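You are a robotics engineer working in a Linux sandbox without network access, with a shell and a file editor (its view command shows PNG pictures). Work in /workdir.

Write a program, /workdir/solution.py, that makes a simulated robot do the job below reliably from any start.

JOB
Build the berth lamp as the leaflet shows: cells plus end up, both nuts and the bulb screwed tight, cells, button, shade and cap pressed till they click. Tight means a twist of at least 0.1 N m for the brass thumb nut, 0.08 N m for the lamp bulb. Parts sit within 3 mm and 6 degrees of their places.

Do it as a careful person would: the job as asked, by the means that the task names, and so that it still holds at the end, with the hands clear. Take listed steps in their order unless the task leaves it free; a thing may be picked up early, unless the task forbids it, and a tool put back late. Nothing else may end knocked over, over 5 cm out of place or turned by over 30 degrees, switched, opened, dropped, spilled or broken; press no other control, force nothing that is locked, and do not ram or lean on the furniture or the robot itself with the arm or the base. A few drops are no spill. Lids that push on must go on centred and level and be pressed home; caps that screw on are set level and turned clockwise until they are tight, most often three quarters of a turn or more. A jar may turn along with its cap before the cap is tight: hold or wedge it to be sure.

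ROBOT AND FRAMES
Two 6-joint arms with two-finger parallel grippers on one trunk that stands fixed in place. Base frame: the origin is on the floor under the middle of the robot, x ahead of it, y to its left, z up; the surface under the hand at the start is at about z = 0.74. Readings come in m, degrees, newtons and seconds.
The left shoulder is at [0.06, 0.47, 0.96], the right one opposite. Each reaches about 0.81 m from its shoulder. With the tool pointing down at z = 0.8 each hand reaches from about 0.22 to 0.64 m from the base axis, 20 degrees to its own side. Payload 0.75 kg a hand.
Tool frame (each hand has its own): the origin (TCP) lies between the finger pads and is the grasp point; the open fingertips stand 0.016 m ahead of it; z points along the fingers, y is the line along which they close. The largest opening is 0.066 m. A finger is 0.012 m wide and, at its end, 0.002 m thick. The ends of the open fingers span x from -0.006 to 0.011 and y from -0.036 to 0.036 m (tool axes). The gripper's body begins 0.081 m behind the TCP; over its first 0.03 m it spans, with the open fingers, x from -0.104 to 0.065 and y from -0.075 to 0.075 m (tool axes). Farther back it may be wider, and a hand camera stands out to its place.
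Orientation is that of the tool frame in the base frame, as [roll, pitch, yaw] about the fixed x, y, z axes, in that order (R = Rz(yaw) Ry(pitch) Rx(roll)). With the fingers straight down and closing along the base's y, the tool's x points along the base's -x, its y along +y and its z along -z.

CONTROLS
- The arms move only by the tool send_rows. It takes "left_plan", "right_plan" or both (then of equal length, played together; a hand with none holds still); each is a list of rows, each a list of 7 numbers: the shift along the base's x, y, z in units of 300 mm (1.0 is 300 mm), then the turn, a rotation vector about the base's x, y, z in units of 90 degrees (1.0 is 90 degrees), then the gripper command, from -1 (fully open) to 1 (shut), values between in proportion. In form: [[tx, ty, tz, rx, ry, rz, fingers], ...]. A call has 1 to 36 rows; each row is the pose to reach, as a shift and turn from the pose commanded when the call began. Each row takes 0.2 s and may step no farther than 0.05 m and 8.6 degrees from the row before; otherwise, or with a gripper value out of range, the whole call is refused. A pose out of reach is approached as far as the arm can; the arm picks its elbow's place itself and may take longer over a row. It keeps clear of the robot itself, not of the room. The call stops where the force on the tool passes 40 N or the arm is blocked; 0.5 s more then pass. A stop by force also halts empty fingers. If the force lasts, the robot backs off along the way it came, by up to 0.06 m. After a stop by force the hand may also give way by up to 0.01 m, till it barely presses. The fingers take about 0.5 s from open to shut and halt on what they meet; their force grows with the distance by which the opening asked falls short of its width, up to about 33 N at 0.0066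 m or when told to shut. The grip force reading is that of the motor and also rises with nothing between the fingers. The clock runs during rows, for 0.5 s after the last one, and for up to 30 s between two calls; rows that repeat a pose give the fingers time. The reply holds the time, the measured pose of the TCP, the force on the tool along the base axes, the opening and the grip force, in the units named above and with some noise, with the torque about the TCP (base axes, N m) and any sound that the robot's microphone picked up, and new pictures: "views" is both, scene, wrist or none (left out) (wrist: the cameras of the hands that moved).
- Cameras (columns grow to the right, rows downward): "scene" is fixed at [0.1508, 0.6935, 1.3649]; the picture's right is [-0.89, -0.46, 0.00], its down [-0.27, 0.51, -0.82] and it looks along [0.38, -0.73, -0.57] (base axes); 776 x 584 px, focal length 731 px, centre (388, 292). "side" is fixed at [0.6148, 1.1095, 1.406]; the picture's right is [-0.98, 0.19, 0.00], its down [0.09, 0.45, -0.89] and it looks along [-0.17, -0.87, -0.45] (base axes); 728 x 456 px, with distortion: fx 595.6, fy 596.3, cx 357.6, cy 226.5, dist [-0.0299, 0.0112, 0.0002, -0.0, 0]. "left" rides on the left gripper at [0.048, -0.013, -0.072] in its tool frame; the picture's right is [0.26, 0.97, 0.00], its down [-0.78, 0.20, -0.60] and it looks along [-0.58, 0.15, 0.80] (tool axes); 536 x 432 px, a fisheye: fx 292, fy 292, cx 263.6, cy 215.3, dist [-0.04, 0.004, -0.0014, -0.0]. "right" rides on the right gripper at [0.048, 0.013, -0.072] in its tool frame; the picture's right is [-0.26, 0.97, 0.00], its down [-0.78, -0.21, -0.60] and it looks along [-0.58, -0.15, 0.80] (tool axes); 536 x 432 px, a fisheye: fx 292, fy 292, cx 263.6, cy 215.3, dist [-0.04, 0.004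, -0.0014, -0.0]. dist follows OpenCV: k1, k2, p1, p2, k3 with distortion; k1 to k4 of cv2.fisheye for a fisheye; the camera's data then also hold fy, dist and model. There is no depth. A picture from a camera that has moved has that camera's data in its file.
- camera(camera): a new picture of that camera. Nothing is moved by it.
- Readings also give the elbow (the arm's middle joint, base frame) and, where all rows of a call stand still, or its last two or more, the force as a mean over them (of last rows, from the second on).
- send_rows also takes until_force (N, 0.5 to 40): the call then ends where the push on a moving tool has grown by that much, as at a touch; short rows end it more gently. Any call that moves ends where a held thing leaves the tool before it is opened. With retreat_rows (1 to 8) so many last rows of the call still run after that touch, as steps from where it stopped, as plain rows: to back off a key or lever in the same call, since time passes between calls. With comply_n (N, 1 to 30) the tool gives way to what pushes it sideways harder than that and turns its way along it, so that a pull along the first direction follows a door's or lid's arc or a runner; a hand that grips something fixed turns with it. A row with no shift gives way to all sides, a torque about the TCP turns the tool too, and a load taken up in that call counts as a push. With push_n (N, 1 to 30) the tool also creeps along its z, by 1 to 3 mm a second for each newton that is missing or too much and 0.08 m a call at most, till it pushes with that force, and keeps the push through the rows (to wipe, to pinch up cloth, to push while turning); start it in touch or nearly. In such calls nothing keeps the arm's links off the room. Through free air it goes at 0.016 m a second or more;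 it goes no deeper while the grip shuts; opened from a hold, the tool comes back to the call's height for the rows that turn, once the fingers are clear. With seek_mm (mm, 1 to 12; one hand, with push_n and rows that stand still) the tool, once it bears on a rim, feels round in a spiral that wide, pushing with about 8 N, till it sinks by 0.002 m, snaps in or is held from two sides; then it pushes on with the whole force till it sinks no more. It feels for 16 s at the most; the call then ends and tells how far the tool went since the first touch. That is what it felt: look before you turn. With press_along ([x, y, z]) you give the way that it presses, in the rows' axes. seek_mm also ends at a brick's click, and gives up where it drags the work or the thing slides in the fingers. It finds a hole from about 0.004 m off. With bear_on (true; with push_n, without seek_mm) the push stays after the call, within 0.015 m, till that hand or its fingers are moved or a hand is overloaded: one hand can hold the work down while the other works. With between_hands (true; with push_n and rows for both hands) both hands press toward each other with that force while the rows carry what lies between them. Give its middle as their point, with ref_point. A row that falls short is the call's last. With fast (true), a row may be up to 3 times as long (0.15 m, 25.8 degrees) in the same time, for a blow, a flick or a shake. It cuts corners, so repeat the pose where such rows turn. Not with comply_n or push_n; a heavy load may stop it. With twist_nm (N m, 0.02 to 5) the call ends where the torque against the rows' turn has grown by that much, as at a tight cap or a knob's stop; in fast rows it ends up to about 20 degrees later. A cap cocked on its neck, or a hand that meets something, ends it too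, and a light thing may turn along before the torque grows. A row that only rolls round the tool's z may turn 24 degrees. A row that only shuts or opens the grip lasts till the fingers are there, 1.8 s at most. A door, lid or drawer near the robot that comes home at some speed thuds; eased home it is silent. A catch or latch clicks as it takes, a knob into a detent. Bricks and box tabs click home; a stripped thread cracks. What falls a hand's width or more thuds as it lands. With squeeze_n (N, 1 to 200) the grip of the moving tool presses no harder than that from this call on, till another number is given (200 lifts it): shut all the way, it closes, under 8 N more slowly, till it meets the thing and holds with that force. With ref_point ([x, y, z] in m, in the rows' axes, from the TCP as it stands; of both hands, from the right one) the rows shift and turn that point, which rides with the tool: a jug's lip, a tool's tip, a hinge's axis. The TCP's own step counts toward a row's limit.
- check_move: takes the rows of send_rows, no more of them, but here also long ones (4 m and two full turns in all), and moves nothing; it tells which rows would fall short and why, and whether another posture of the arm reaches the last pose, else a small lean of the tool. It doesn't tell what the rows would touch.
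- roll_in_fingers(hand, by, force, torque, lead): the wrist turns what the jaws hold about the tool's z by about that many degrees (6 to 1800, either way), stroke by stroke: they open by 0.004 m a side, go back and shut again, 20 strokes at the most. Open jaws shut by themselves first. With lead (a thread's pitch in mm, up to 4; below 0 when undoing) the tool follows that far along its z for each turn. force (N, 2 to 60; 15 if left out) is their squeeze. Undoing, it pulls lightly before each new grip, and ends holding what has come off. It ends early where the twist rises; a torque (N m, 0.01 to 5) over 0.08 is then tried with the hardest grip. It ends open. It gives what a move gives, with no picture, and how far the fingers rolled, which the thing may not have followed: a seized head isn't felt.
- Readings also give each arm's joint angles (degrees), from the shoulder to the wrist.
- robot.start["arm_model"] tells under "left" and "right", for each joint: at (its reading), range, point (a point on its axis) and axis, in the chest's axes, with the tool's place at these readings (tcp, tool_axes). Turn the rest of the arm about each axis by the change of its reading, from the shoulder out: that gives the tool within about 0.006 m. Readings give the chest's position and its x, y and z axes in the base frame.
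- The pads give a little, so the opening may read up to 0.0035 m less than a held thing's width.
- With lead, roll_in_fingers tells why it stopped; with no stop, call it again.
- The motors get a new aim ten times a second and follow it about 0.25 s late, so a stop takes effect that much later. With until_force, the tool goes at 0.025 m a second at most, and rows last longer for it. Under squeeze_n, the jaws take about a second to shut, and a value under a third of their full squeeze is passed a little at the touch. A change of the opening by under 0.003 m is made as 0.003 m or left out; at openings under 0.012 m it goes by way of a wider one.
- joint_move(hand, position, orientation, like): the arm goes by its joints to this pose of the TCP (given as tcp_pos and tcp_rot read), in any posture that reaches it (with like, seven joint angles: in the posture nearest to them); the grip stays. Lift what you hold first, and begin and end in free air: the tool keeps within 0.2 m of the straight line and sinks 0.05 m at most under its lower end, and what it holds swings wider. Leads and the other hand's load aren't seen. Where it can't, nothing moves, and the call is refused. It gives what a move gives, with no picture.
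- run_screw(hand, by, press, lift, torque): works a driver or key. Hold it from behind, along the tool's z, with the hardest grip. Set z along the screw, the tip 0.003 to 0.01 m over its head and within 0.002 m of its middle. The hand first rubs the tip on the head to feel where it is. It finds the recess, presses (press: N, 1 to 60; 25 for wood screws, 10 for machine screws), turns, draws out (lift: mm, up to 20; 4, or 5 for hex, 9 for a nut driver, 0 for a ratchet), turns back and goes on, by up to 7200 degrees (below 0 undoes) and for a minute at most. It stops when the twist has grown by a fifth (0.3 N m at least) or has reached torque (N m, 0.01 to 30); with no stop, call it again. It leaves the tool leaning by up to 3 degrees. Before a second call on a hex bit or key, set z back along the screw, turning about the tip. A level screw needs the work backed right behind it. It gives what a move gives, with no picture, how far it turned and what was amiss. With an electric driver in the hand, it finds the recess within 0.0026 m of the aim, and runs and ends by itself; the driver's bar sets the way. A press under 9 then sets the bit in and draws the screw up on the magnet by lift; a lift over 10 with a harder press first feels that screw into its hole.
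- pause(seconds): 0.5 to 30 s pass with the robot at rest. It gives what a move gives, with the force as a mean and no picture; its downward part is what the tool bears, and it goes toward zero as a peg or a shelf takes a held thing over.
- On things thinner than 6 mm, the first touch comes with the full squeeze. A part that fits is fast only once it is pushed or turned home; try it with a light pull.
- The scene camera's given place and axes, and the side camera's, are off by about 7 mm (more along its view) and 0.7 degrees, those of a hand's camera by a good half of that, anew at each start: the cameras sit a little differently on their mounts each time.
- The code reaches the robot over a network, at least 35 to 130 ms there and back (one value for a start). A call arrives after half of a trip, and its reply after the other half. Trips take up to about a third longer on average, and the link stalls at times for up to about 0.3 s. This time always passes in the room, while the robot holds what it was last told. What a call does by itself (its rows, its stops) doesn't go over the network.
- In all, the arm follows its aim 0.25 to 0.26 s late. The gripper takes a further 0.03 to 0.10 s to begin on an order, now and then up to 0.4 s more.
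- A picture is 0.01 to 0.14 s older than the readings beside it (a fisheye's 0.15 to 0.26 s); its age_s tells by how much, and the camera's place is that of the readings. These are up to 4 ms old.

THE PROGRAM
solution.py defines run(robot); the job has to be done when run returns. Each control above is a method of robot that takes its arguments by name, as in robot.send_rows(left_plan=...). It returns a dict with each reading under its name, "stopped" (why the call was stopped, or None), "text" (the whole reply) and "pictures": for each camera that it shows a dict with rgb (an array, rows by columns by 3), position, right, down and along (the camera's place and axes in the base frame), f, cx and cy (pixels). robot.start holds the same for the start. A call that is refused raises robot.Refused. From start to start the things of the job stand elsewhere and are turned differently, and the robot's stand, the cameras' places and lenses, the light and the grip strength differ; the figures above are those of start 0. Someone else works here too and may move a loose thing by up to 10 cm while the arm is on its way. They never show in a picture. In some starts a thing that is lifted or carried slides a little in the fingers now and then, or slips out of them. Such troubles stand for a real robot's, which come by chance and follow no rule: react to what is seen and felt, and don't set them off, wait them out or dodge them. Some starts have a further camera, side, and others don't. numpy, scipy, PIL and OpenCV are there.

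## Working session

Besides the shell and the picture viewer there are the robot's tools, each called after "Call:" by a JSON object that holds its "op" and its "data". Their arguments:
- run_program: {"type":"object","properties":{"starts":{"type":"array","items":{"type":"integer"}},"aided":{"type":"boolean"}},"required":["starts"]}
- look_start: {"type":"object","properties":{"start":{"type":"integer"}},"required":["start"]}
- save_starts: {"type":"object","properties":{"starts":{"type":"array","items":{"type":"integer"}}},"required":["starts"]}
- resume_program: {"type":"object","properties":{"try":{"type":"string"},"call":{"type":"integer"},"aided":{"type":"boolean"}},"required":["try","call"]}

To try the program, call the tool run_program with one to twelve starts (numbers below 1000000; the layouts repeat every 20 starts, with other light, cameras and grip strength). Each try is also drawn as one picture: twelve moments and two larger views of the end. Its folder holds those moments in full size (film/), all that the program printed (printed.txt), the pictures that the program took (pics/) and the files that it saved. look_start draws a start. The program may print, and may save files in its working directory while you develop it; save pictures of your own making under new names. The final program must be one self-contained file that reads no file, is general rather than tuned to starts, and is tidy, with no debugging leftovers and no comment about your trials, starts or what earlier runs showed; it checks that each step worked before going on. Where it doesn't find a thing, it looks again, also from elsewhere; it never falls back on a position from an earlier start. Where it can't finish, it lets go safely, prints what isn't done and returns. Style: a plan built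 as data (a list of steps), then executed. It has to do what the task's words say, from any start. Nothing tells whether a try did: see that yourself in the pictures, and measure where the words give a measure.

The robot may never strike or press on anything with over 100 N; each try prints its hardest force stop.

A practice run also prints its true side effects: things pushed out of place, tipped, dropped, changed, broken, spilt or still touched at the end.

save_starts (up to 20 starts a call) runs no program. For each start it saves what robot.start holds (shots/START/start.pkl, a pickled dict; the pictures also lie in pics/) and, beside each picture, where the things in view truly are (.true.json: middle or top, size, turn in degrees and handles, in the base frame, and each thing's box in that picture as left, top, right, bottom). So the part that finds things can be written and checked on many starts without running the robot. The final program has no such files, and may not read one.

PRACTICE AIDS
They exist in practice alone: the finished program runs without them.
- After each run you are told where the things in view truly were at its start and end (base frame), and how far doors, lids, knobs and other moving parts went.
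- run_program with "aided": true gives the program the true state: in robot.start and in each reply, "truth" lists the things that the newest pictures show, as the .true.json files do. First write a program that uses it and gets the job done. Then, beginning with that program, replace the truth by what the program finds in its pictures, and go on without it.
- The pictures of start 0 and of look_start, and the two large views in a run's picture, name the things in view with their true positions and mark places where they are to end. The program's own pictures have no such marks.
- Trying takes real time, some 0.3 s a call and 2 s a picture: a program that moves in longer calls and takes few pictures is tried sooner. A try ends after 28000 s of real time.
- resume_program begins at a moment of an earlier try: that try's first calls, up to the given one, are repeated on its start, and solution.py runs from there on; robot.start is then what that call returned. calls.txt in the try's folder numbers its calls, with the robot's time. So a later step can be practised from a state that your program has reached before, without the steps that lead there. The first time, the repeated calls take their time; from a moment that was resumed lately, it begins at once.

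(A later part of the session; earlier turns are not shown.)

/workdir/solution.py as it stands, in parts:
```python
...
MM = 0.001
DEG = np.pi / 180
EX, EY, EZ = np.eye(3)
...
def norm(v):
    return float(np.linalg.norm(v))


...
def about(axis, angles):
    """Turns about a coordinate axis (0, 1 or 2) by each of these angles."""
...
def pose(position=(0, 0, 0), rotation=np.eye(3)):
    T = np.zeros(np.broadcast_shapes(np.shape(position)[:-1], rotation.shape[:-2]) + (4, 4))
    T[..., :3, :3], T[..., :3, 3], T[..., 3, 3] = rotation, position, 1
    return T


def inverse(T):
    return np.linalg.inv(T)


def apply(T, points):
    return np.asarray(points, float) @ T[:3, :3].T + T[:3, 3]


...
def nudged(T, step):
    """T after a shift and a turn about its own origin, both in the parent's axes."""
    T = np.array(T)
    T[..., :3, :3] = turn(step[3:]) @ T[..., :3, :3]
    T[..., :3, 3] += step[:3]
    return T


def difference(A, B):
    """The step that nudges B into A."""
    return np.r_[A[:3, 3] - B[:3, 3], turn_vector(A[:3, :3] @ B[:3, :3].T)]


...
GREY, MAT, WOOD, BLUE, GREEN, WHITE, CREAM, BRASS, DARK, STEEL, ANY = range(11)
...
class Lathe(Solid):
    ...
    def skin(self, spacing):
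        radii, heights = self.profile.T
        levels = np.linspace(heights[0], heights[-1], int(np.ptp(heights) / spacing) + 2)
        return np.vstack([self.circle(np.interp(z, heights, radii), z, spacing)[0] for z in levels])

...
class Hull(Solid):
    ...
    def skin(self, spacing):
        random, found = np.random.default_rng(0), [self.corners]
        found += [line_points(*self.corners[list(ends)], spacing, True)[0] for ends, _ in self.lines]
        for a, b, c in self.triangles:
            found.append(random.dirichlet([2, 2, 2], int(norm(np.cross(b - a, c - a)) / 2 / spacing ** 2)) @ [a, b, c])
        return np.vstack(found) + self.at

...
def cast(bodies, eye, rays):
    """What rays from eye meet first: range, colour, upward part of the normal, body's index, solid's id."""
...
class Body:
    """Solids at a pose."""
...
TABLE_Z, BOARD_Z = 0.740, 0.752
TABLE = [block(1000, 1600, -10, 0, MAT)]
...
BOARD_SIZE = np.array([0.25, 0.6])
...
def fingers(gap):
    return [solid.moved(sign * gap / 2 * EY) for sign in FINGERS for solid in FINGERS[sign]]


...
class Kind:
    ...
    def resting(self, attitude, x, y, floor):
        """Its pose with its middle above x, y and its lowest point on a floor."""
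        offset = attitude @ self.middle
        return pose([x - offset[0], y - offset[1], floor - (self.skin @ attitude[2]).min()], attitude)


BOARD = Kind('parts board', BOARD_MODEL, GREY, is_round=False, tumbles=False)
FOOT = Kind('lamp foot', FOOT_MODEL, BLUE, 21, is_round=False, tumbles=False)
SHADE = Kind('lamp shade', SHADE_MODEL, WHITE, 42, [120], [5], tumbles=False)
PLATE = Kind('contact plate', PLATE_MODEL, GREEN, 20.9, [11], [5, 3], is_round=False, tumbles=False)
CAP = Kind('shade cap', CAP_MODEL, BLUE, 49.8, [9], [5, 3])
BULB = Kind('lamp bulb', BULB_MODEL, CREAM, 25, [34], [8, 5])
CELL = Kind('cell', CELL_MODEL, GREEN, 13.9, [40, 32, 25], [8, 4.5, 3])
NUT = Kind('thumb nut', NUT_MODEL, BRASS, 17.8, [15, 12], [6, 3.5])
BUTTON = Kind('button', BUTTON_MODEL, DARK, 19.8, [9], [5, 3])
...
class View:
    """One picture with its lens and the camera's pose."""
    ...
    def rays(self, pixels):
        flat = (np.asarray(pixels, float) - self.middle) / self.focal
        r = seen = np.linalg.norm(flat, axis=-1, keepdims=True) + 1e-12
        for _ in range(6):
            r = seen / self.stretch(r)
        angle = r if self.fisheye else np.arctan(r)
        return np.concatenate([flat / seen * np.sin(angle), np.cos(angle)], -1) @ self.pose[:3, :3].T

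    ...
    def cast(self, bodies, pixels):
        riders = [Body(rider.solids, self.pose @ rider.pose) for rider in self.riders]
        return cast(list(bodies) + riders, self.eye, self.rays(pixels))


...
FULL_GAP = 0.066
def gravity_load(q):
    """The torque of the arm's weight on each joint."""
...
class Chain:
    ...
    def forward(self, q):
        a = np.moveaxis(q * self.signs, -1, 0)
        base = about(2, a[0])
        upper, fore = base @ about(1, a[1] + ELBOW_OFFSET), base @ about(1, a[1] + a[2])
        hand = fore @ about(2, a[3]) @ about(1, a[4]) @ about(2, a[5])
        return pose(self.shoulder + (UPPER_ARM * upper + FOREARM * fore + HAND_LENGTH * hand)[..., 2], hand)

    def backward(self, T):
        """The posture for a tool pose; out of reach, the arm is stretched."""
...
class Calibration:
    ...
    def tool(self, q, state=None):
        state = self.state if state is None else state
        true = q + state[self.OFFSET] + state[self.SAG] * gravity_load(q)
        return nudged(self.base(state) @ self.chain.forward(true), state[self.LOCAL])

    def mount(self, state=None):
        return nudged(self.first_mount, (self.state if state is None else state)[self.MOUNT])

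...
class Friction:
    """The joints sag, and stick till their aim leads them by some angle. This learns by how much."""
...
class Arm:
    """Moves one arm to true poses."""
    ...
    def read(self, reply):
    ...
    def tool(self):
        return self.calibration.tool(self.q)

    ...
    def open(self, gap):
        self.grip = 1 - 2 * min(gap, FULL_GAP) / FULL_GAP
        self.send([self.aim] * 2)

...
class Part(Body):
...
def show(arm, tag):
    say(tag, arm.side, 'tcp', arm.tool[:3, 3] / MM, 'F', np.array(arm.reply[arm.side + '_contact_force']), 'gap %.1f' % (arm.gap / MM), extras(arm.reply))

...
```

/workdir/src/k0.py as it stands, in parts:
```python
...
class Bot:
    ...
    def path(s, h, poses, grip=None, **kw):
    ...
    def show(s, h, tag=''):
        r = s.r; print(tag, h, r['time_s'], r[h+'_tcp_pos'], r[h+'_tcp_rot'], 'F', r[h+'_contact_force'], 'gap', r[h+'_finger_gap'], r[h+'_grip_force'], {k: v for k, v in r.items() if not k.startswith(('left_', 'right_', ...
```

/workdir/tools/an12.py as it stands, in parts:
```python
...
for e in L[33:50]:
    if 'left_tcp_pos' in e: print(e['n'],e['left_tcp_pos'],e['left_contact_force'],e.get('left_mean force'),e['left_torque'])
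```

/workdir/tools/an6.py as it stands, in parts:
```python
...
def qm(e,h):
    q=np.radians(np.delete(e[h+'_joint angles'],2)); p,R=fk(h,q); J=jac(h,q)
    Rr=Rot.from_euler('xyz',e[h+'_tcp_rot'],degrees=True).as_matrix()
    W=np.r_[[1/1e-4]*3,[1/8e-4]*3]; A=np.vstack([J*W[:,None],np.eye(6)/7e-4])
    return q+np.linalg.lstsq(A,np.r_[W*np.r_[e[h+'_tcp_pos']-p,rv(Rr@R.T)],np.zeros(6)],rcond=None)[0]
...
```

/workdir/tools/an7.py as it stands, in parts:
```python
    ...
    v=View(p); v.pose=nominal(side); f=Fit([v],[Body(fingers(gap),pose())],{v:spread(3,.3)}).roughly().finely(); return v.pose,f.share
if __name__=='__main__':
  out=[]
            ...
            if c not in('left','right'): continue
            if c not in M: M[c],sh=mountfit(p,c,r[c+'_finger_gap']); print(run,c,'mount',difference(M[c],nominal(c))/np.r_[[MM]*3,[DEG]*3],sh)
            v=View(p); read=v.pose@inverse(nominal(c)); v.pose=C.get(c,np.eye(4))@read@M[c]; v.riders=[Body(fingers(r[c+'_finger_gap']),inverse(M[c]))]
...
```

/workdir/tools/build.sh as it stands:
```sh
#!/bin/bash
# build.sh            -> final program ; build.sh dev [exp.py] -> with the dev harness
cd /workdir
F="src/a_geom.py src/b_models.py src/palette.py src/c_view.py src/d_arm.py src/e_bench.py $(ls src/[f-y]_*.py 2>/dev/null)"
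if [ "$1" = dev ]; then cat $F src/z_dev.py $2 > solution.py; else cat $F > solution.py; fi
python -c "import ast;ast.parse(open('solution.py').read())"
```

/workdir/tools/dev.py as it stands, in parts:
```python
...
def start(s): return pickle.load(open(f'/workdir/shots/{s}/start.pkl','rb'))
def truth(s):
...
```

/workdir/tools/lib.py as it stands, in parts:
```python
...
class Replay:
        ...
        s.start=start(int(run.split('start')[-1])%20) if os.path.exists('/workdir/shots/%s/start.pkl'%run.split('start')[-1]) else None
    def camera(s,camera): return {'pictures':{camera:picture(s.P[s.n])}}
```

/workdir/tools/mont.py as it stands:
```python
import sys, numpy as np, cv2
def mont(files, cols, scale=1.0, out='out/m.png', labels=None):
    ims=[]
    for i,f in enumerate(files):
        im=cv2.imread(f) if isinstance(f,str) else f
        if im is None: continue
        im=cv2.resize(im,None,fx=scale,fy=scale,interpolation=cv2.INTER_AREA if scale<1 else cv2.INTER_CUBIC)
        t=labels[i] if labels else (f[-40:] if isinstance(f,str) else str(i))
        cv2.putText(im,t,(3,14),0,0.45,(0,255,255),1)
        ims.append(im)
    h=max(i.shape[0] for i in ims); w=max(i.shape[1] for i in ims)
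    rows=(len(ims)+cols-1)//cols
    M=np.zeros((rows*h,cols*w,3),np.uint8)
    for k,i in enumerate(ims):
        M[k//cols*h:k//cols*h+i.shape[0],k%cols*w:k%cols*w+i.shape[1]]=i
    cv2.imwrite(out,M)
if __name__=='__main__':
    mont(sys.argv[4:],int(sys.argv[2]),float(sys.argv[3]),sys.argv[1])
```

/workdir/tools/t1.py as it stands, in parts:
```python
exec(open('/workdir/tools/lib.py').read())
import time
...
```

Call:
{"op": "run_program", "data": {"starts": [2,24,25,8,11,33,23,26], "aided": true}}

```text
start 2: the program ran to its end; ended at 1 s after 1 calls; force stops 0; side effects: none; picture: runs/009_start2/film.png
truly, at the start (base frame, m): contact plate middle [0.593, 0.19, 0.76], turned -78.0 degrees; green cell middle [0.48, 0.397, 0.747], turned -57.0 degrees; green cell middle [0.41, 0.185, 0.747], turned 3.0 degrees; green cell middle [0.396, 0.139, 0.747], turned -52.0 degrees; brass thumb nut middle [0.474, 0.296, 0.761], turned -70.0 degrees; brass thumb nut middle [0.571, 0.314, 0.761], turned -29.0 degrees; lamp bulb middle [0.545, -0.315, 0.752], turned -8.0 degrees; dimmer button middle [0.39, -0.205, 0.748], turned -180.0 degrees; lamp shade middle [0.598, -0.12, 0.815], turned -90.0 degrees; shade cap middle [0.434, -0.113, 0.762], turned 62.0 degrees; lamp foot middle [0.533, 0.03, 0.789], turned -90.0 degrees; lamp parts board middle [0.553, 0.03, 0.753], turned -90.0 degrees
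truly, at the end (base frame, m): contact plate middle [0.593, 0.19, 0.76], turned -78.0 degrees; green cell middle [0.48, 0.397, 0.747], turned -57.0 degrees; green cell middle [0.41, 0.185, 0.747], turned 3.0 degrees; green cell middle [0.396, 0.139, 0.747], turned -52.0 degrees; brass thumb nut middle [0.474, 0.296, 0.761], turned -70.0 degrees; brass thumb nut middle [0.571, 0.314, 0.761], turned -29.0 degrees; lamp bulb middle [0.545, -0.315, 0.752], turned -8.0 degrees; dimmer button middle [0.39, -0.205, 0.748], turned -180.0 degrees; lamp shade middle [0.598, -0.12, 0.815], turned -90.0 degrees; shade cap middle [0.434, -0.113, 0.762], turned 62.0 degrees; lamp foot middle [0.533, 0.03, 0.789], turned -90.0 degrees; lamp parts board middle [0.553, 0.03, 0.753], turned -90.0 degrees
Traceback (most recent call last):
  File "solution.py", line 1538, in run
    (globals().get('experiment') or _run)(REC)
    ~~~~~~~~~~~~~~~~~~~~~~~~~~~~~~~~~~~~~^^^^^
  File "solution.py", line 1548, in experiment
    b.travel(arm, hand_pose([0.30, s * 0.30, 1.0])); b.find_mount(arm)
    ~~~~~~~~^^^^^^^^^^^^^^^^^^^^^^^^^^^^^^^^^^^^^^^
  File "solution.py", line 1390, in travel
    way += [a + (b - a) * k / count for k in range(1, count + 1)] + [b] * (rise > 0)
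                                                                    ~~~~^~~~~~~~~~~~
TypeError: can't multiply sequence by non-int of type 'numpy.bool'

start 24: the program ran to its end; ended at 1 s after 1 calls; force stops 0; side effects: none; picture: runs/009_start24/film.png
truly, at the start (base frame, m): contact plate middle [0.593, 0.19, 0.76], turned -78.0 degrees; green cell middle [0.462, 0.257, 0.759], turned 63.0 degrees; green cell middle [0.5, 0.18, 0.759], turned 5.0 degrees; green cell middle [0.511, 0.125, 0.759], turned 61.0 degrees; brass thumb nut middle [0.525, 0.346, 0.752], turned 84.0 degrees; brass thumb nut middle [0.589, 0.377, 0.749], turned -96.0 degrees; lamp bulb middle [0.404, -0.206, 0.752], turned 72.0 degrees; dimmer button middle [0.433, -0.288, 0.748], turned 130.0 degrees; lamp shade middle [0.599, -0.161, 0.815], turned 165.0 degrees; shade cap middle [0.396, -0.091, 0.75], turned -9.0 degrees; lamp foot middle [0.533, 0.03, 0.789], turned -90.0 degrees; lamp parts board middle [0.553, 0.03, 0.753], turned -90.0 degrees
truly, at the end (base frame, m): contact plate middle [0.593, 0.19, 0.76], turned -78.0 degrees; green cell middle [0.462, 0.257, 0.759], turned 63.0 degrees; green cell middle [0.5, 0.18, 0.759], turned 5.0 degrees; green cell middle [0.511, 0.125, 0.759], turned 61.0 degrees; brass thumb nut middle [0.525, 0.346, 0.752], turned 84.0 degrees; brass thumb nut middle [0.589, 0.377, 0.749], turned -96.0 degrees; lamp bulb middle [0.404, -0.206, 0.752], turned 72.0 degrees; dimmer button middle [0.433, -0.288, 0.748], turned 130.0 degrees; lamp shade middle [0.599, -0.161, 0.815], turned 165.0 degrees; shade cap middle [0.396, -0.091, 0.75], turned -9.0 degrees; lamp foot middle [0.533, 0.03, 0.789], turned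 -90.0 degrees; lamp parts board middle [0.553, 0.03, 0.753], turned -90.0 degrees
Traceback (most recent call last):
  File "solution.py", line 1538, in run
    (globals().get('experiment') or _run)(REC)
    ~~~~~~~~~~~~~~~~~~~~~~~~~~~~~~~~~~~~~^^^^^
  File "solution.py", line 1548, in experiment
    b.travel(arm, hand_pose([0.30, s * 0.30, 1.0])); b.find_mount(arm)
    ~~~~~~~~^^^^^^^^^^^^^^^^^^^^^^^^^^^^^^^^^^^^^^^
  File "solution.py", line 1390, in travel
    way += [a + (b - a) * k / count for k in range(1, count + 1)] + [b] * (rise > 0)
                                                                    ~~~~^~~~~~~~~~~~
TypeError: can't multiply sequence by non-int of type 'numpy.bool'

start 25: the program ran to its end; ended at 1 s after 1 calls; force stops 0; side effects: none; picture: runs/009_start25/film.png
truly, at the start (base frame, m): contact plate middle [0.593, 0.19, 0.76], turned -78.0 degrees; green cell middle [0.503, 0.271, 0.759], turned -66.0 degrees; green cell middle [0.473, 0.19, 0.78], turned -90.0 degrees; green cell middle [0.382, 0.077, 0.747], turned -105.0 degrees; brass thumb nut middle [0.456, 0.345, 0.752], turned 110.0 degrees; brass thumb nut middle [0.66, 0.328, 0.761], turned -45.0 degrees; lamp bulb middle [0.618, -0.347, 0.753], turned -55.0 degrees; dimmer button middle [0.391, -0.08, 0.748], turned -28.0 degrees; lamp shade middle [0.58, -0.149, 0.815], turned -104.0 degrees; shade cap middle [0.457, -0.24, 0.762], turned -34.0 degrees; lamp foot middle [0.533, 0.03, 0.789], turned -90.0 degrees; lamp parts board middle [0.553, 0.03, 0.753], turned -90.0 degrees
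truly, at the end (base frame, m): contact plate middle [0.593, 0.19, 0.76], turned -78.0 degrees; green cell middle [0.503, 0.271, 0.759], turned -66.0 degrees; green cell middle [0.473, 0.19, 0.78], turned -90.0 degrees; green cell middle [0.382, 0.077, 0.747], turned -105.0 degrees; brass thumb nut middle [0.456, 0.345, 0.752], turned 110.0 degrees; brass thumb nut middle [0.66, 0.328, 0.761], turned -45.0 degrees; lamp bulb middle [0.618, -0.347, 0.753], turned -55.0 degrees; dimmer button middle [0.391, -0.08, 0.748], turned -28.0 degrees; lamp shade middle [0.58, -0.149, 0.815], turned -104.0 degrees; shade cap middle [0.457, -0.24, 0.762], turned -34.0 degrees; lamp foot middle [0.533, 0.03, 0.789], turned -90.0 degrees; lamp parts board middle [0.553, 0.03, 0.753], turned -90.0 degrees
Traceback (most recent call last):
  File "solution.py", line 1538, in run
    (globals().get('experiment') or _run)(REC)
    ~~~~~~~~~~~~~~~~~~~~~~~~~~~~~~~~~~~~~^^^^^
  File "solution.py", line 1548, in experiment
    b.travel(arm, hand_pose([0.30, s * 0.30, 1.0])); b.find_mount(arm)
    ~~~~~~~~^^^^^^^^^^^^^^^^^^^^^^^^^^^^^^^^^^^^^^^
  File "solution.py", line 1390, in travel
    way += [a + (b - a) * k / count for k in range(1, count + 1)] + [b] * (rise > 0)
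                                                                    ~~~~^~~~~~~~~~~~
TypeError: can't multiply sequence by non-int of type 'numpy.bool'

start 8: the program ran to its end; ended at 1 s after 1 calls; force stops 0; side effects: none; picture: runs/009_start8/film.png
truly, at the start (base frame, m): contact plate middle [0.593, 0.14, 0.76], turned -78.0 degrees; green cell middle [0.492, 0.303, 0.747], turned -96.0 degrees; green cell middle [0.405, 0.114, 0.753], turned 143.0 degrees; green cell middle [0.383, 0.008, 0.747], turned -137.0 degrees; brass thumb nut middle [0.411, 0.282, 0.752], turned 156.0 degrees; brass thumb nut middle [0.563, 0.244, 0.761], turned -97.0 degrees; lamp bulb middle [0.4, -0.14, 0.752], turned -161.0 degrees; dimmer button middle [0.504, -0.354, 0.748], turned 77.0 degrees; lamp shade middle [0.604, -0.192, 0.815], turned 8.0 degrees; shade cap middle [0.433, -0.194, 0.762], turned 87.0 degrees; lamp foot middle [0.533, -0.02, 0.789], turned -90.0 degrees; lamp parts board middle [0.553, -0.02, 0.753], turned -90.0 degrees
truly, at the end (base frame, m): contact plate middle [0.593, 0.14, 0.76], turned -78.0 degrees; green cell middle [0.492, 0.303, 0.747], turned -96.0 degrees; green cell middle [0.405, 0.114, 0.753], turned 143.0 degrees; green cell middle [0.383, 0.008, 0.747], turned -137.0 degrees; brass thumb nut middle [0.411, 0.282, 0.752], turned 156.0 degrees; brass thumb nut middle [0.563, 0.244, 0.761], turned -97.0 degrees; lamp bulb middle [0.4, -0.14, 0.752], turned -161.0 degrees; dimmer button middle [0.504, -0.354, 0.748], turned 77.0 degrees; lamp shade middle [0.604, -0.192, 0.815], turned 8.0 degrees; shade cap middle [0.433, -0.194, 0.762], turned 87.0 degrees; lamp foot middle [0.533, -0.02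, 0.789], turned -90.0 degrees; lamp parts board middle [0.553, -0.02, 0.753], turned -90.0 degrees
Traceback (most recent call last):
  File "solution.py", line 1538, in run
    (globals().get('experiment') or _run)(REC)
    ~~~~~~~~~~~~~~~~~~~~~~~~~~~~~~~~~~~~~^^^^^
  File "solution.py", line 1548, in experiment
    b.travel(arm, hand_pose([0.30, s * 0.30, 1.0])); b.find_mount(arm)
    ~~~~~~~~^^^^^^^^^^^^^^^^^^^^^^^^^^^^^^^^^^^^^^^
  File "solution.py", line 1390, in travel
    way += [a + (b - a) * k / count for k in range(1, count + 1)] + [b] * (rise > 0)
                                                                    ~~~~^~~~~~~~~~~~
TypeError: can't multiply sequence by non-int of type 'numpy.bool'

start 11: the program ran to its end; ended at 1 s after 1 calls; force stops 0; side effects: none; picture: runs/009_start11/film.png
truly, at the start (base frame, m): contact plate middle [0.593, 0.19, 0.76], turned -78.0 degrees; green cell middle [0.47, 0.323, 0.759], turned -83.0 degrees; green cell middle [0.473, 0.19, 0.78], turned -90.0 degrees; green cell middle [0.367, 0.135, 0.747], turned 137.0 degrees; brass thumb nut middle [0.41, 0.285, 0.749], turned -85.0 degrees; brass thumb nut middle [0.695, 0.302, 0.752], turned 8.0 degrees; lamp bulb middle [0.547, -0.234, 0.765], turned -111.0 degrees; dimmer button middle [0.406, -0.255, 0.75], turned 108.0 degrees; lamp shade middle [0.566, -0.119, 0.815], turned 89.0 degrees; shade cap middle [0.443, -0.311, 0.75], turned 17.0 degrees; lamp foot middle [0.533, 0.03, 0.789], turned -90.0 degrees; lamp parts board middle [0.553, 0.03, 0.753], turned -90.0 degrees; lamp leaflet middle [0.805, 0.008, 0.873], turned -87.0 degrees
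truly, at the end (base frame, m): contact plate middle [0.593, 0.19, 0.76], turned -78.0 degrees; green cell middle [0.47, 0.323, 0.759], turned -83.0 degrees; green cell middle [0.473, 0.19, 0.78], turned -90.0 degrees; green cell middle [0.367, 0.135, 0.747], turned 137.0 degrees; brass thumb nut middle [0.41, 0.285, 0.749], turned -85.0 degrees; brass thumb nut middle [0.695, 0.302, 0.752], turned 8.0 degrees; lamp bulb middle [0.547, -0.234, 0.765], turned -111.0 degrees; dimmer button middle [0.406, -0.255, 0.75], turned 108.0 degrees; lamp shade middle [0.566, -0.119, 0.815], turned 89.0 degrees; shade cap middle [0.443, -0.311, 0.75], turned 17.0 degrees; lamp foot middle [0.533, 0.03, 0.789], turned -90.0 degrees; lamp parts board middle [0.553, 0.03, 0.753], turned -90.0 degrees; lamp leaflet middle [0.805, 0.008, 0.873], turned -87.0 degrees
Traceback (most recent call last):
  File "solution.py", line 1538, in run
    (globals().get('experiment') or _run)(REC)
    ~~~~~~~~~~~~~~~~~~~~~~~~~~~~~~~~~~~~~^^^^^
  File "solution.py", line 1548, in experiment
    b.travel(arm, hand_pose([0.30, s * 0.30, 1.0])); b.find_mount(arm)
    ~~~~~~~~^^^^^^^^^^^^^^^^^^^^^^^^^^^^^^^^^^^^^^^
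  File "solution.py", line 1390, in travel
    way += [a + (b - a) * k / count for k in range(1, count + 1)] + [b] * (rise > 0)
                                                                    ~~~~^~~~~~~~~~~~
TypeError: can't multiply sequence by non-int of type 'numpy.bool'

start 33: the program ran to its end; ended at 1 s after 1 calls; force stops 0; side effects: none; picture: runs/009_start33/film.png
truly, at the start (base frame, m): contact plate middle [0.593, 0.19, 0.76], turned -78.0 degrees; green cell middle [0.492, 0.358, 0.747], turned 0.0 degrees; green cell middle [0.436, 0.141, 0.759], turned 145.0 degrees; green cell middle [0.409, 0.104, 0.753], turned -117.0 degrees; brass thumb nut middle [0.394, 0.334, 0.749], turned -43.0 degrees; brass thumb nut middle [0.641, 0.295, 0.761], turned -120.0 degrees; lamp bulb middle [0.387, -0.118, 0.753], turned -47.0 degrees; dimmer button middle [0.455, -0.221, 0.76], turned -75.0 degrees; lamp shade middle [0.626, -0.19, 0.815], turned 174.0 degrees; shade cap middle [0.473, -0.311, 0.75], turned -116.0 degrees; lamp foot middle [0.533, 0.03, 0.789], turned -90.0 degrees; lamp parts board middle [0.553, 0.03, 0.753], turned -90.0 degrees
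truly, at the end (base frame, m): contact plate middle [0.593, 0.19, 0.76], turned -78.0 degrees; green cell middle [0.492, 0.358, 0.747], turned 0.0 degrees; green cell middle [0.436, 0.141, 0.759], turned 145.0 degrees; green cell middle [0.409, 0.104, 0.753], turned -117.0 degrees; brass thumb nut middle [0.394, 0.334, 0.749], turned -43.0 degrees; brass thumb nut middle [0.641, 0.295, 0.761], turned -120.0 degrees; lamp bulb middle [0.387, -0.118, 0.753], turned -47.0 degrees; dimmer button middle [0.455, -0.221, 0.76], turned -75.0 degrees; lamp shade middle [0.626, -0.19, 0.815], turned 174.0 degrees; shade cap middle [0.473, -0.311, 0.75], turned -116.0 degrees; lamp foot middle [0.533, 0.03, 0.789], turned -90.0 degrees; lamp parts board middle [0.553, 0.03, 0.753], turned -90.0 degrees
Traceback (most recent call last):
  File "solution.py", line 1538, in run
    (globals().get('experiment') or _run)(REC)
    ~~~~~~~~~~~~~~~~~~~~~~~~~~~~~~~~~~~~~^^^^^
  File "solution.py", line 1548, in experiment
    b.travel(arm, hand_pose([0.30, s * 0.30, 1.0])); b.find_mount(arm)
    ~~~~~~~~^^^^^^^^^^^^^^^^^^^^^^^^^^^^^^^^^^^^^^^
  File "solution.py", line 1390, in travel
    way += [a + (b - a) * k / count for k in range(1, count + 1)] + [b] * (rise > 0)
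                                                                    ~~~~^~~~~~~~~~~~
TypeError: can't multiply sequence by non-int of type 'numpy.bool'

start 23: the program ran to its end; ended at 1 s after 1 calls; force stops 0; side effects: none; picture: runs/009_start23/film.png
truly, at the start (base frame, m): contact plate middle [0.593, 0.14, 0.76], turned -78.0 degrees; green cell middle [0.489, 0.31, 0.747], turned 8.0 degrees; green cell middle [0.473, 0.14, 0.78], turned -90.0 degrees; green cell middle [0.4, 0.017, 0.747], turned -92.0 degrees; brass thumb nut middle [0.439, 0.267, 0.761], turned -37.0 degrees; brass thumb nut middle [0.617, 0.255, 0.761], turned 55.0 degrees; lamp bulb middle [0.574, -0.299, 0.764], turned -58.0 degrees; dimmer button middle [0.52, -0.374, 0.748], turned 57.0 degrees; lamp shade middle [0.635, -0.186, 0.815], turned 179.0 degrees; shade cap middle [0.465, -0.332, 0.759], turned 96.0 degrees; lamp foot middle [0.533, -0.02, 0.789], turned -90.0 degrees; lamp parts board middle [0.553, -0.02, 0.753], turned -90.0 degrees
truly, at the end (base frame, m): contact plate middle [0.593, 0.14, 0.76], turned -78.0 degrees; green cell middle [0.489, 0.31, 0.747], turned 8.0 degrees; green cell middle [0.473, 0.14, 0.78], turned -90.0 degrees; green cell middle [0.4, 0.017, 0.747], turned -92.0 degrees; brass thumb nut middle [0.439, 0.267, 0.761], turned -37.0 degrees; brass thumb nut middle [0.617, 0.255, 0.761], turned 55.0 degrees; lamp bulb middle [0.574, -0.299, 0.764], turned -58.0 degrees; dimmer button middle [0.52, -0.374, 0.748], turned 57.0 degrees; lamp shade middle [0.635, -0.186, 0.815], turned 179.0 degrees; shade cap middle [0.465, -0.332, 0.759], turned 96.0 degrees; lamp foot middle [0.533, -0.02, 0.789],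 turned -90.0 degrees; lamp parts board middle [0.553, -0.02, 0.753], turned -90.0 degrees
Traceback (most recent call last):
  File "solution.py", line 1538, in run
    (globals().get('experiment') or _run)(REC)
    ~~~~~~~~~~~~~~~~~~~~~~~~~~~~~~~~~~~~~^^^^^
  File "solution.py", line 1548, in experiment
    b.travel(arm, hand_pose([0.30, s * 0.30, 1.0])); b.find_mount(arm)
    ~~~~~~~~^^^^^^^^^^^^^^^^^^^^^^^^^^^^^^^^^^^^^^^
  File "solution.py", line 1390, in travel
    way += [a + (b - a) * k / count for k in range(1, count + 1)] + [b] * (rise > 0)
                                                                    ~~~~^~~~~~~~~~~~
TypeError: can't multiply sequence by non-int of type 'numpy.bool'

start 26: the program ran to its end; ended at 1 s after 1 calls; force stops 0; side effects: none; picture: runs/009_start26/film.png
truly, at the start (base frame, m): contact plate middle [0.593, 0.09, 0.76], turned -78.0 degrees; green cell middle [0.494, 0.273, 0.747], turned -16.0 degrees; green cell middle [0.392, 0.08, 0.747], turned 101.0 degrees; green cell middle [0.405, -0.032, 0.747], turned 45.0 degrees; brass thumb nut middle [0.449, 0.219, 0.761], turned 23.0 degrees; brass thumb nut middle [0.629, 0.194, 0.761], turned -43.0 degrees; lamp bulb middle [0.512, -0.287, 0.764], turned -27.0 degrees; dimmer button middle [0.54, -0.333, 0.76], turned -33.0 degrees; lamp shade middle [0.598, -0.22, 0.815], turned -90.0 degrees; shade cap middle [0.525, -0.386, 0.758], turned 0.0 degrees; lamp foot middle [0.533, -0.07, 0.789], turned -90.0 degrees; lamp parts board middle [0.553, -0.07, 0.753], turned -90.0 degrees
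truly, at the end (base frame, m): contact plate middle [0.593, 0.09, 0.76], turned -78.0 degrees; green cell middle [0.494, 0.273, 0.747], turned -16.0 degrees; green cell middle [0.392, 0.08, 0.747], turned 101.0 degrees; green cell middle [0.405, -0.032, 0.747], turned 45.0 degrees; brass thumb nut middle [0.449, 0.219, 0.761], turned 23.0 degrees; brass thumb nut middle [0.629, 0.194, 0.761], turned -43.0 degrees; lamp bulb middle [0.512, -0.287, 0.764], turned -27.0 degrees; dimmer button middle [0.54, -0.333, 0.76], turned -33.0 degrees; lamp shade middle [0.598, -0.22, 0.815], turned -90.0 degrees; shade cap middle [0.525, -0.386, 0.758], turned 0.0 degrees; lamp foot middle [0.533, -0.07, 0.789], turned -90.0 degrees; lamp parts board middle [0.553, -0.07, 0.753], turned -90.0 degrees
Traceback (most recent call last):
  File "solution.py", line 1538, in run
    (globals().get('experiment') or _run)(REC)
    ~~~~~~~~~~~~~~~~~~~~~~~~~~~~~~~~~~~~~^^^^^
  File "solution.py", line 1548, in experiment
    b.travel(arm, hand_pose([0.30, s * 0.30, 1.0])); b.find_mount(arm)
    ~~~~~~~~^^^^^^^^^^^^^^^^^^^^^^^^^^^^^^^^^^^^^^^
  File "solution.py", line 1390, in travel
    way += [a + (b - a) * k / count for k in range(1, count + 1)] + [b] * (rise > 0)
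                                                                    ~~~~^~~~~~~~~~~~
TypeError: can't multiply sequence by non-int of type 'numpy.bool'
```

```bash
cd /workdir; sed -i 's/\[b\] \* (rise > 0)/[b] * int(rise > 0)/' src/f_plan.py
cat > tools/fake.py <<'E'
"""Offline stand-in for the robot: for catching crashes and planner failures only."""
exec(open('/workdir/tools/lib.py').read())
import runpy, time
RGB={GREY:(135,139,135),MAT:(86,110,84),WOOD:(170,130,75),BLUE:(60,100,175),GREEN:(45,125,70),WHITE:(215,210,195),CREAM:(215,205,170),BRASS:(135,108,48),DARK:(22,22,20),STEEL:(118,114,102),ANY:(28,28,26)}
LUT=np.array([RGB[k] for k in range(11)],float)
NAMES = {'green cell': CELL, 'brass thumb nut': NUT, 'lamp bulb': BULB, 'dimmer button': BUTTON, 'shade cap': CAP, 'lamp shade': SHADE, 'contact plate': PLATE, 'lamp foot': FOOT}
class Refused(Exception): pass
class Fake:
    Refused=Refused
    def __init__(s,n,trouble=0):
        s.rng=np.random.default_rng(n); s.start=dict(start(n%20)); s.t=0; s.n=0; s.trouble=trouble
        T=truth(n%20 if n%20!=15 else 0); s.start['truth']=T
        c=[t for t in T if t['name']=='lamp foot'][0]['centre']; o=np.array([c[0]+.02+(.05 if n%20==15 else 0),c[1],.752])
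        s.board=Body(BOARD.solids,pose(o)); s.table=Body(TABLE,pose([.7,0,TABLE_Z])); s.parts=[]
        for t in T:
            k=NAMES.get(t['name'])
            if not k: continue
            x,y,z=t['centre']; x+=(.05 if n%20==15 else 0)
            if k is FOOT: P=pose(o-.005*EX)
            elif k is PLATE: P=pose([x,y,.752],about(2,12*DEG))
            else:
                R=about(2,s.rng.uniform(0,6.28))@about(1,round(t['tilt']/90)*np.pi/2)
                P=k.resting(R,x,y,.755 if k is CELL and t['tilt']<10 else s.floor([x,y]))
            s.parts.append(Part(k,P))
        s.arms={}
        for side in('left','right'):
            A=Arm(s,side); A.cmd=A.chain.forward(A.friction.aim(A.q)); A.true=copy.deepcopy(A.calibration); A.part=None; A.want=-1
            A.true.state=s.rng.multivariate_normal(np.zeros(30),A.true.covariance*.6); A.true.state[24:]=0; s.arms[side]=A
        s.foot=[p for p in s.parts if p.kind is FOOT][0]; s.sounds=[]
    def floor(s,p): return BOARD_Z if (np.abs(np.array(p[:2])-s.board.pose[:2,3])<BOARD_SIZE/2).all() else TABLE_Z
    def reply(s,**k):
        r={'time_s':s.t,'stopped':None,'text':' '.join(s.sounds),'pictures':{},'truth':s.start['truth'],**k}
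        if s.sounds: r['sound']=' '.join(s.sounds)
        s.sounds=[]
        for side,A in s.arms.items():
            T=A.chain.forward(A.q)
            r.update({side+'_tcp_pos':T[:3,3].round(4).tolist(),side+'_tcp_rot':Rotation.from_matrix(T[:3,:3]).as_euler('xyz',degrees=True).round(1).tolist(),side+'_joint angles':np.insert(A.q/DEG,2,0).round(1).tolist(),side+'_finger_gap':round(A.gap,4),side+'_contact_force':[0,0,0],side+'_torque':[0,0,0],side+'_grip_force':0})
        return r
    def step(s,A,grip):
        aim=A.chain.backward(A.cmd); lead=np.array([.2,1.3,.6,.15,.3,.25])*DEG
        rest=aim+Friction.SAG*gravity_load(aim); q=np.clip(A.q,rest-lead,rest+lead)
        A.q=q+(q!=A.q)*s.rng.normal(size=6)*Friction.SCATTER*.6
        if 'contact' in HOOKS: HOOKS['contact'](s,A)
        T=A.true.tool(A.q); want=(1-grip)/2*FULL_GAP
        if A.part is not None and want>A.gap+.002:
            p=A.part; A.part=None
            if 'release' in HOOKS: HOOKS['release'](s,A,p)
        if A.part is None and want<A.gap:
            for p in s.parts:
                pts=apply(inverse(T)@p.pose,skin(p.solids,3*MM)); pts=pts[(abs(pts[:,0]-.003)<.008)&(pts[:,2]>-.01)&(pts[:,2]<.0163)&(abs(pts[:,1])<A.gap/2+.001)]
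                if len(pts)>2 and np.ptp(pts[:,1])>want:
                    A.part=p; A.gap=np.ptp(pts[:,1]); A.hold=inverse(T)@p.pose
                    if p.seat is None: A.hold[1,3]-=(pts[:,1].max()+pts[:,1].min())/2
                    break
        if A.part is None: A.gap=want
        elif A.part.seat is None: A.part.pose=T@A.hold
        s.t+=.2
    def send_rows(s,left_plan=None,right_plan=None,views=None,**k):
        for side,plan in(('left',left_plan),('right',right_plan)):
            if plan is None: continue
            A=s.arms[side]; T0=A.cmd; assert 1<=len(plan)<=36
            for row in plan:
                T=nudged(T0,np.array(row[:6])*np.repeat([.3,90*DEG],3)); d=difference(T,A.cmd); assert norm(d[:3])<.0501 and norm(d[3:])<(24 if norm(d[:3])<1e-4 else 8.61)*DEG and abs(row[6])<=1,(d/U,row)
                A.cmd=T; s.step(A,row[6]); A.want=row[6]
        s.t+=.5; return s.reply()
    def joint_move(s,hand,position,orientation,like=None):
        A=s.arms[hand]; A.cmd=pose(position,Rotation.from_euler('xyz',orientation,degrees=True).as_matrix()); s.step(A,A.want); return s.reply()
    def pause(s,seconds): s.t+=seconds; return s.reply()
    def roll_in_fingers(s,**k): return HOOKS['roll'](s,**k)
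    def camera(s,camera):
        A=s.arms[camera]; pic=dict(s.start['pictures'][camera]); v=View(pic); T=A.true.tool(A.q); v.pose=T@A.true.mount()
        px=np.mgrid[:432,:536][::-1].reshape(2,-1).T
        _,c,up,_,_=cast([s.table,s.board,*s.parts,Body(fingers(A.gap),T)],v.eye,v.rays(px))
        im=(LUT[c]*(0.8+0.2*np.clip(up,0,1))[:,None]).reshape(432,536,3)
        pic['rgb']=np.clip(cv2.GaussianBlur(im,(0,0),.7)+s.rng.normal(size=im.shape)*1.5,0,255).astype(np.uint8)
        s.n+=1; cv2.imwrite('last.png',pic['rgb'][:,:,::-1]); return {'pictures':{camera:pic}}
HOOKS={}
if os.path.exists('/workdir/tools/fake_hooks.py'): exec(open('/workdir/tools/fake_hooks.py').read())
if __name__=='__main__':
    n=int(sys.argv[1]); d='/workdir/out/fake%d'%n; os.makedirs(d,exist_ok=True); os.chdir(d); t=time.time()
    f=Fake(n,*map(float,sys.argv[2:])); runpy.run_path('/workdir/solution.py')['run'](f); print('fake time %.0f, pictures %d, real %.0f'%(f.t,f.n,time.time()-t))
E
tools/build.sh dev exp/e7.py; python tools/fake.py 11; head -30 out/fake11/detail.txt | cut -c1-200
```

```text
[39 66s] left mount [-0.1  -0.1  -0.04 -0.06  0.06 -0.05] offsets [ 0.08 -0.14 -0.22 -3.59  3.04 -0.09] lead [0.17 1.25 0.52 0.12 0.19 0.21]
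[60 118s] right mount [-0.01  0.12  0.    0.06  0.03  0.05] offsets [ 0.04 -0.77 -0.33 -1.56  0.75  0.44] lead [0.18 1.26 0.56 0.14 0.25 0.22]
fake time 118, pictures 27, real 9
[14 15s]    look left share 0.82 [405. 126.] [490 154] corr [-2.28 20.18 -5.6   4.17 -0.72  0.06] foot [547.92  29.85 752.  ] 0.1
[16 19s]    look left share 0.84 [321.  23.] [382  28] corr [ 0.69 -1.06 -1.79  0.05  0.1  -0.1 ] foot [547.97  29.84 752.  ] 0.1
[18 24s]    look left share 0.84 [355. 374.] [427 438] corr [ 0.36 -0.42  0.13 -0.   -0.16 -0.03] foot [548.    29.92 752.  ] 0.0
[20 30s]    look left share 0.83 [164.   0.] [197   0] corr [ 0.13 -0.15 -0.25 -0.05  0.01 -0.04] foot [548.    29.92 752.  ] 0.0
[22 35s]    look left share 0.89 [ 96. 212.] [ 99 246] corr [ 0.02  0.04 -0.66 -0.01  0.07  0.02] foot [547.94  29.84 752.  ] -0.0
[24 40s]    look left share 0.99 [111.   0.] [112   0] corr [-0.2   0.1  -0.29 -0.02  0.03  0.1 ] foot [547.94  29.84 752.  ] -0.0
[24 40s] CLOSE brass thumb nut [0.695, 0.302, 0.752] 180
[26 42s]    look left share 0.99 [130.  18.] [131  18] corr [-0.04  0.04 -0.3   0.01 -0.01  0.02] foot [547.95  29.81 752.01] -0.0
[26 42s] CLOSE brass thumb nut [0.695, 0.302, 0.752] 180
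[28 46s]    look left share 0.82 [534. 292.] [648 357] corr [ 0.5  -0.17  0.14 -0.07 -0.05 -0.09] foot [548.    29.91 751.98] -0.1
[28 46s] CLOSE brass thumb nut [0.41, 0.285, 0.749] 90
[30 50s]    look left share 0.79 [213. 191.] [267 242] corr [-0.03  0.1  -0.16  0.01  0.05  0.03] foot [547.98  29.88 751.97] -0.0
[30 50s] CLOSE brass thumb nut [0.41, 0.285, 0.749] 90
[32 53s]    look left share 0.88 [360. 194.] [407 225] corr [ 0.09 -0.07  0.1   0.01 -0.03 -0.02] foot [547.99  29.92 751.96] -0.0
[32 53s] CLOSE green cell [0.367, 0.135, 0.747] 90
[34 55s]    look left share 0.84 [341. 445.] [414 518] corr [ 0.01  0.03 -0.07 -0.02 -0.04 -0.04] foot [548.04  29.89 751.94] -0.0
[34 55s] CLOSE green cell [0.473, 0.19, 0.78] 0
[36 57s]    look left share 0.75 [352. 257.] [494 321] corr [-0.02 -0.06  0.05 -0.04 -0.01 -0.02] foot [548.03  29.91 751.93] -0.0
[36 57s] CLOSE green cell [0.47, 0.323, 0.759] 90
[38 61s]    look left share 0.83 [167. 464.] [221 536] corr [ 0.11  0.06 -0.16  0.01 -0.01  0.01] foot [547.99  29.9  751.94] 0.0
[38 61s] CLOSE contact plate [0.593, 0.19, 0.76] 0
[39 66s] left mount [-0.1  -0.1  -0.04 -0.06  0.06 -0.05] offsets [ 0.08 -0.14 -0.22 -3.59  3.04 -0.09] lead [0.17 1.25 0.52 0.12 0.19 0.21]
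[41 70s]    look right share 0.79 [414.  74.] [513 105] corr [ 0.03 -7.67 16.37 -0.72 -1.57 -0.51] foot [548.    29.91 751.94] -0.0
[43 73s]    look right share 0.84 [313.  25.] [351  49] corr [ 0.96  0.97  0.26  0.06  0.08 -0.03] foot [547.99  29.9  751.94] -0.0
[45 79s]    look right share 0.79 [400. 300.] [523 365] corr [ 0.04 -0.13  0.17  0.02 -0.14  0.04] foot [548.01  29.94 751.94] -0.1
[47 85s]    look right share 0.99 [157.   0.] [158   0] corr [ 0.02  0.19 -0.03  0.05  0.    0.05] foot [548.01  29.94 751.94] -0.1
[49 90s]    look right share 0.90 [96. 83.] [ 96 102] corr [ 0.07  0.06 -0.34 -0.05 -0.02  0.04] foot [548.02  30.   751.95] -0.1
[51 94s]    look right share 0.84 [288. 128.] [341 156] corr [ 0.23  0.27  0.64  0.13 -0.04 -0.12] foot [548.02  29.99 751.94] -0.1
[51 94s] CLOSE shade cap [0.443, -0.311, 0.75] 0
[53 99s]    look right share 0.83 [278. 325.] [334 395] corr [ 0.06  0.12 -0.18 -0.   -0.01  0.02] foot [548.08  29.95 751.92] -0.0
```

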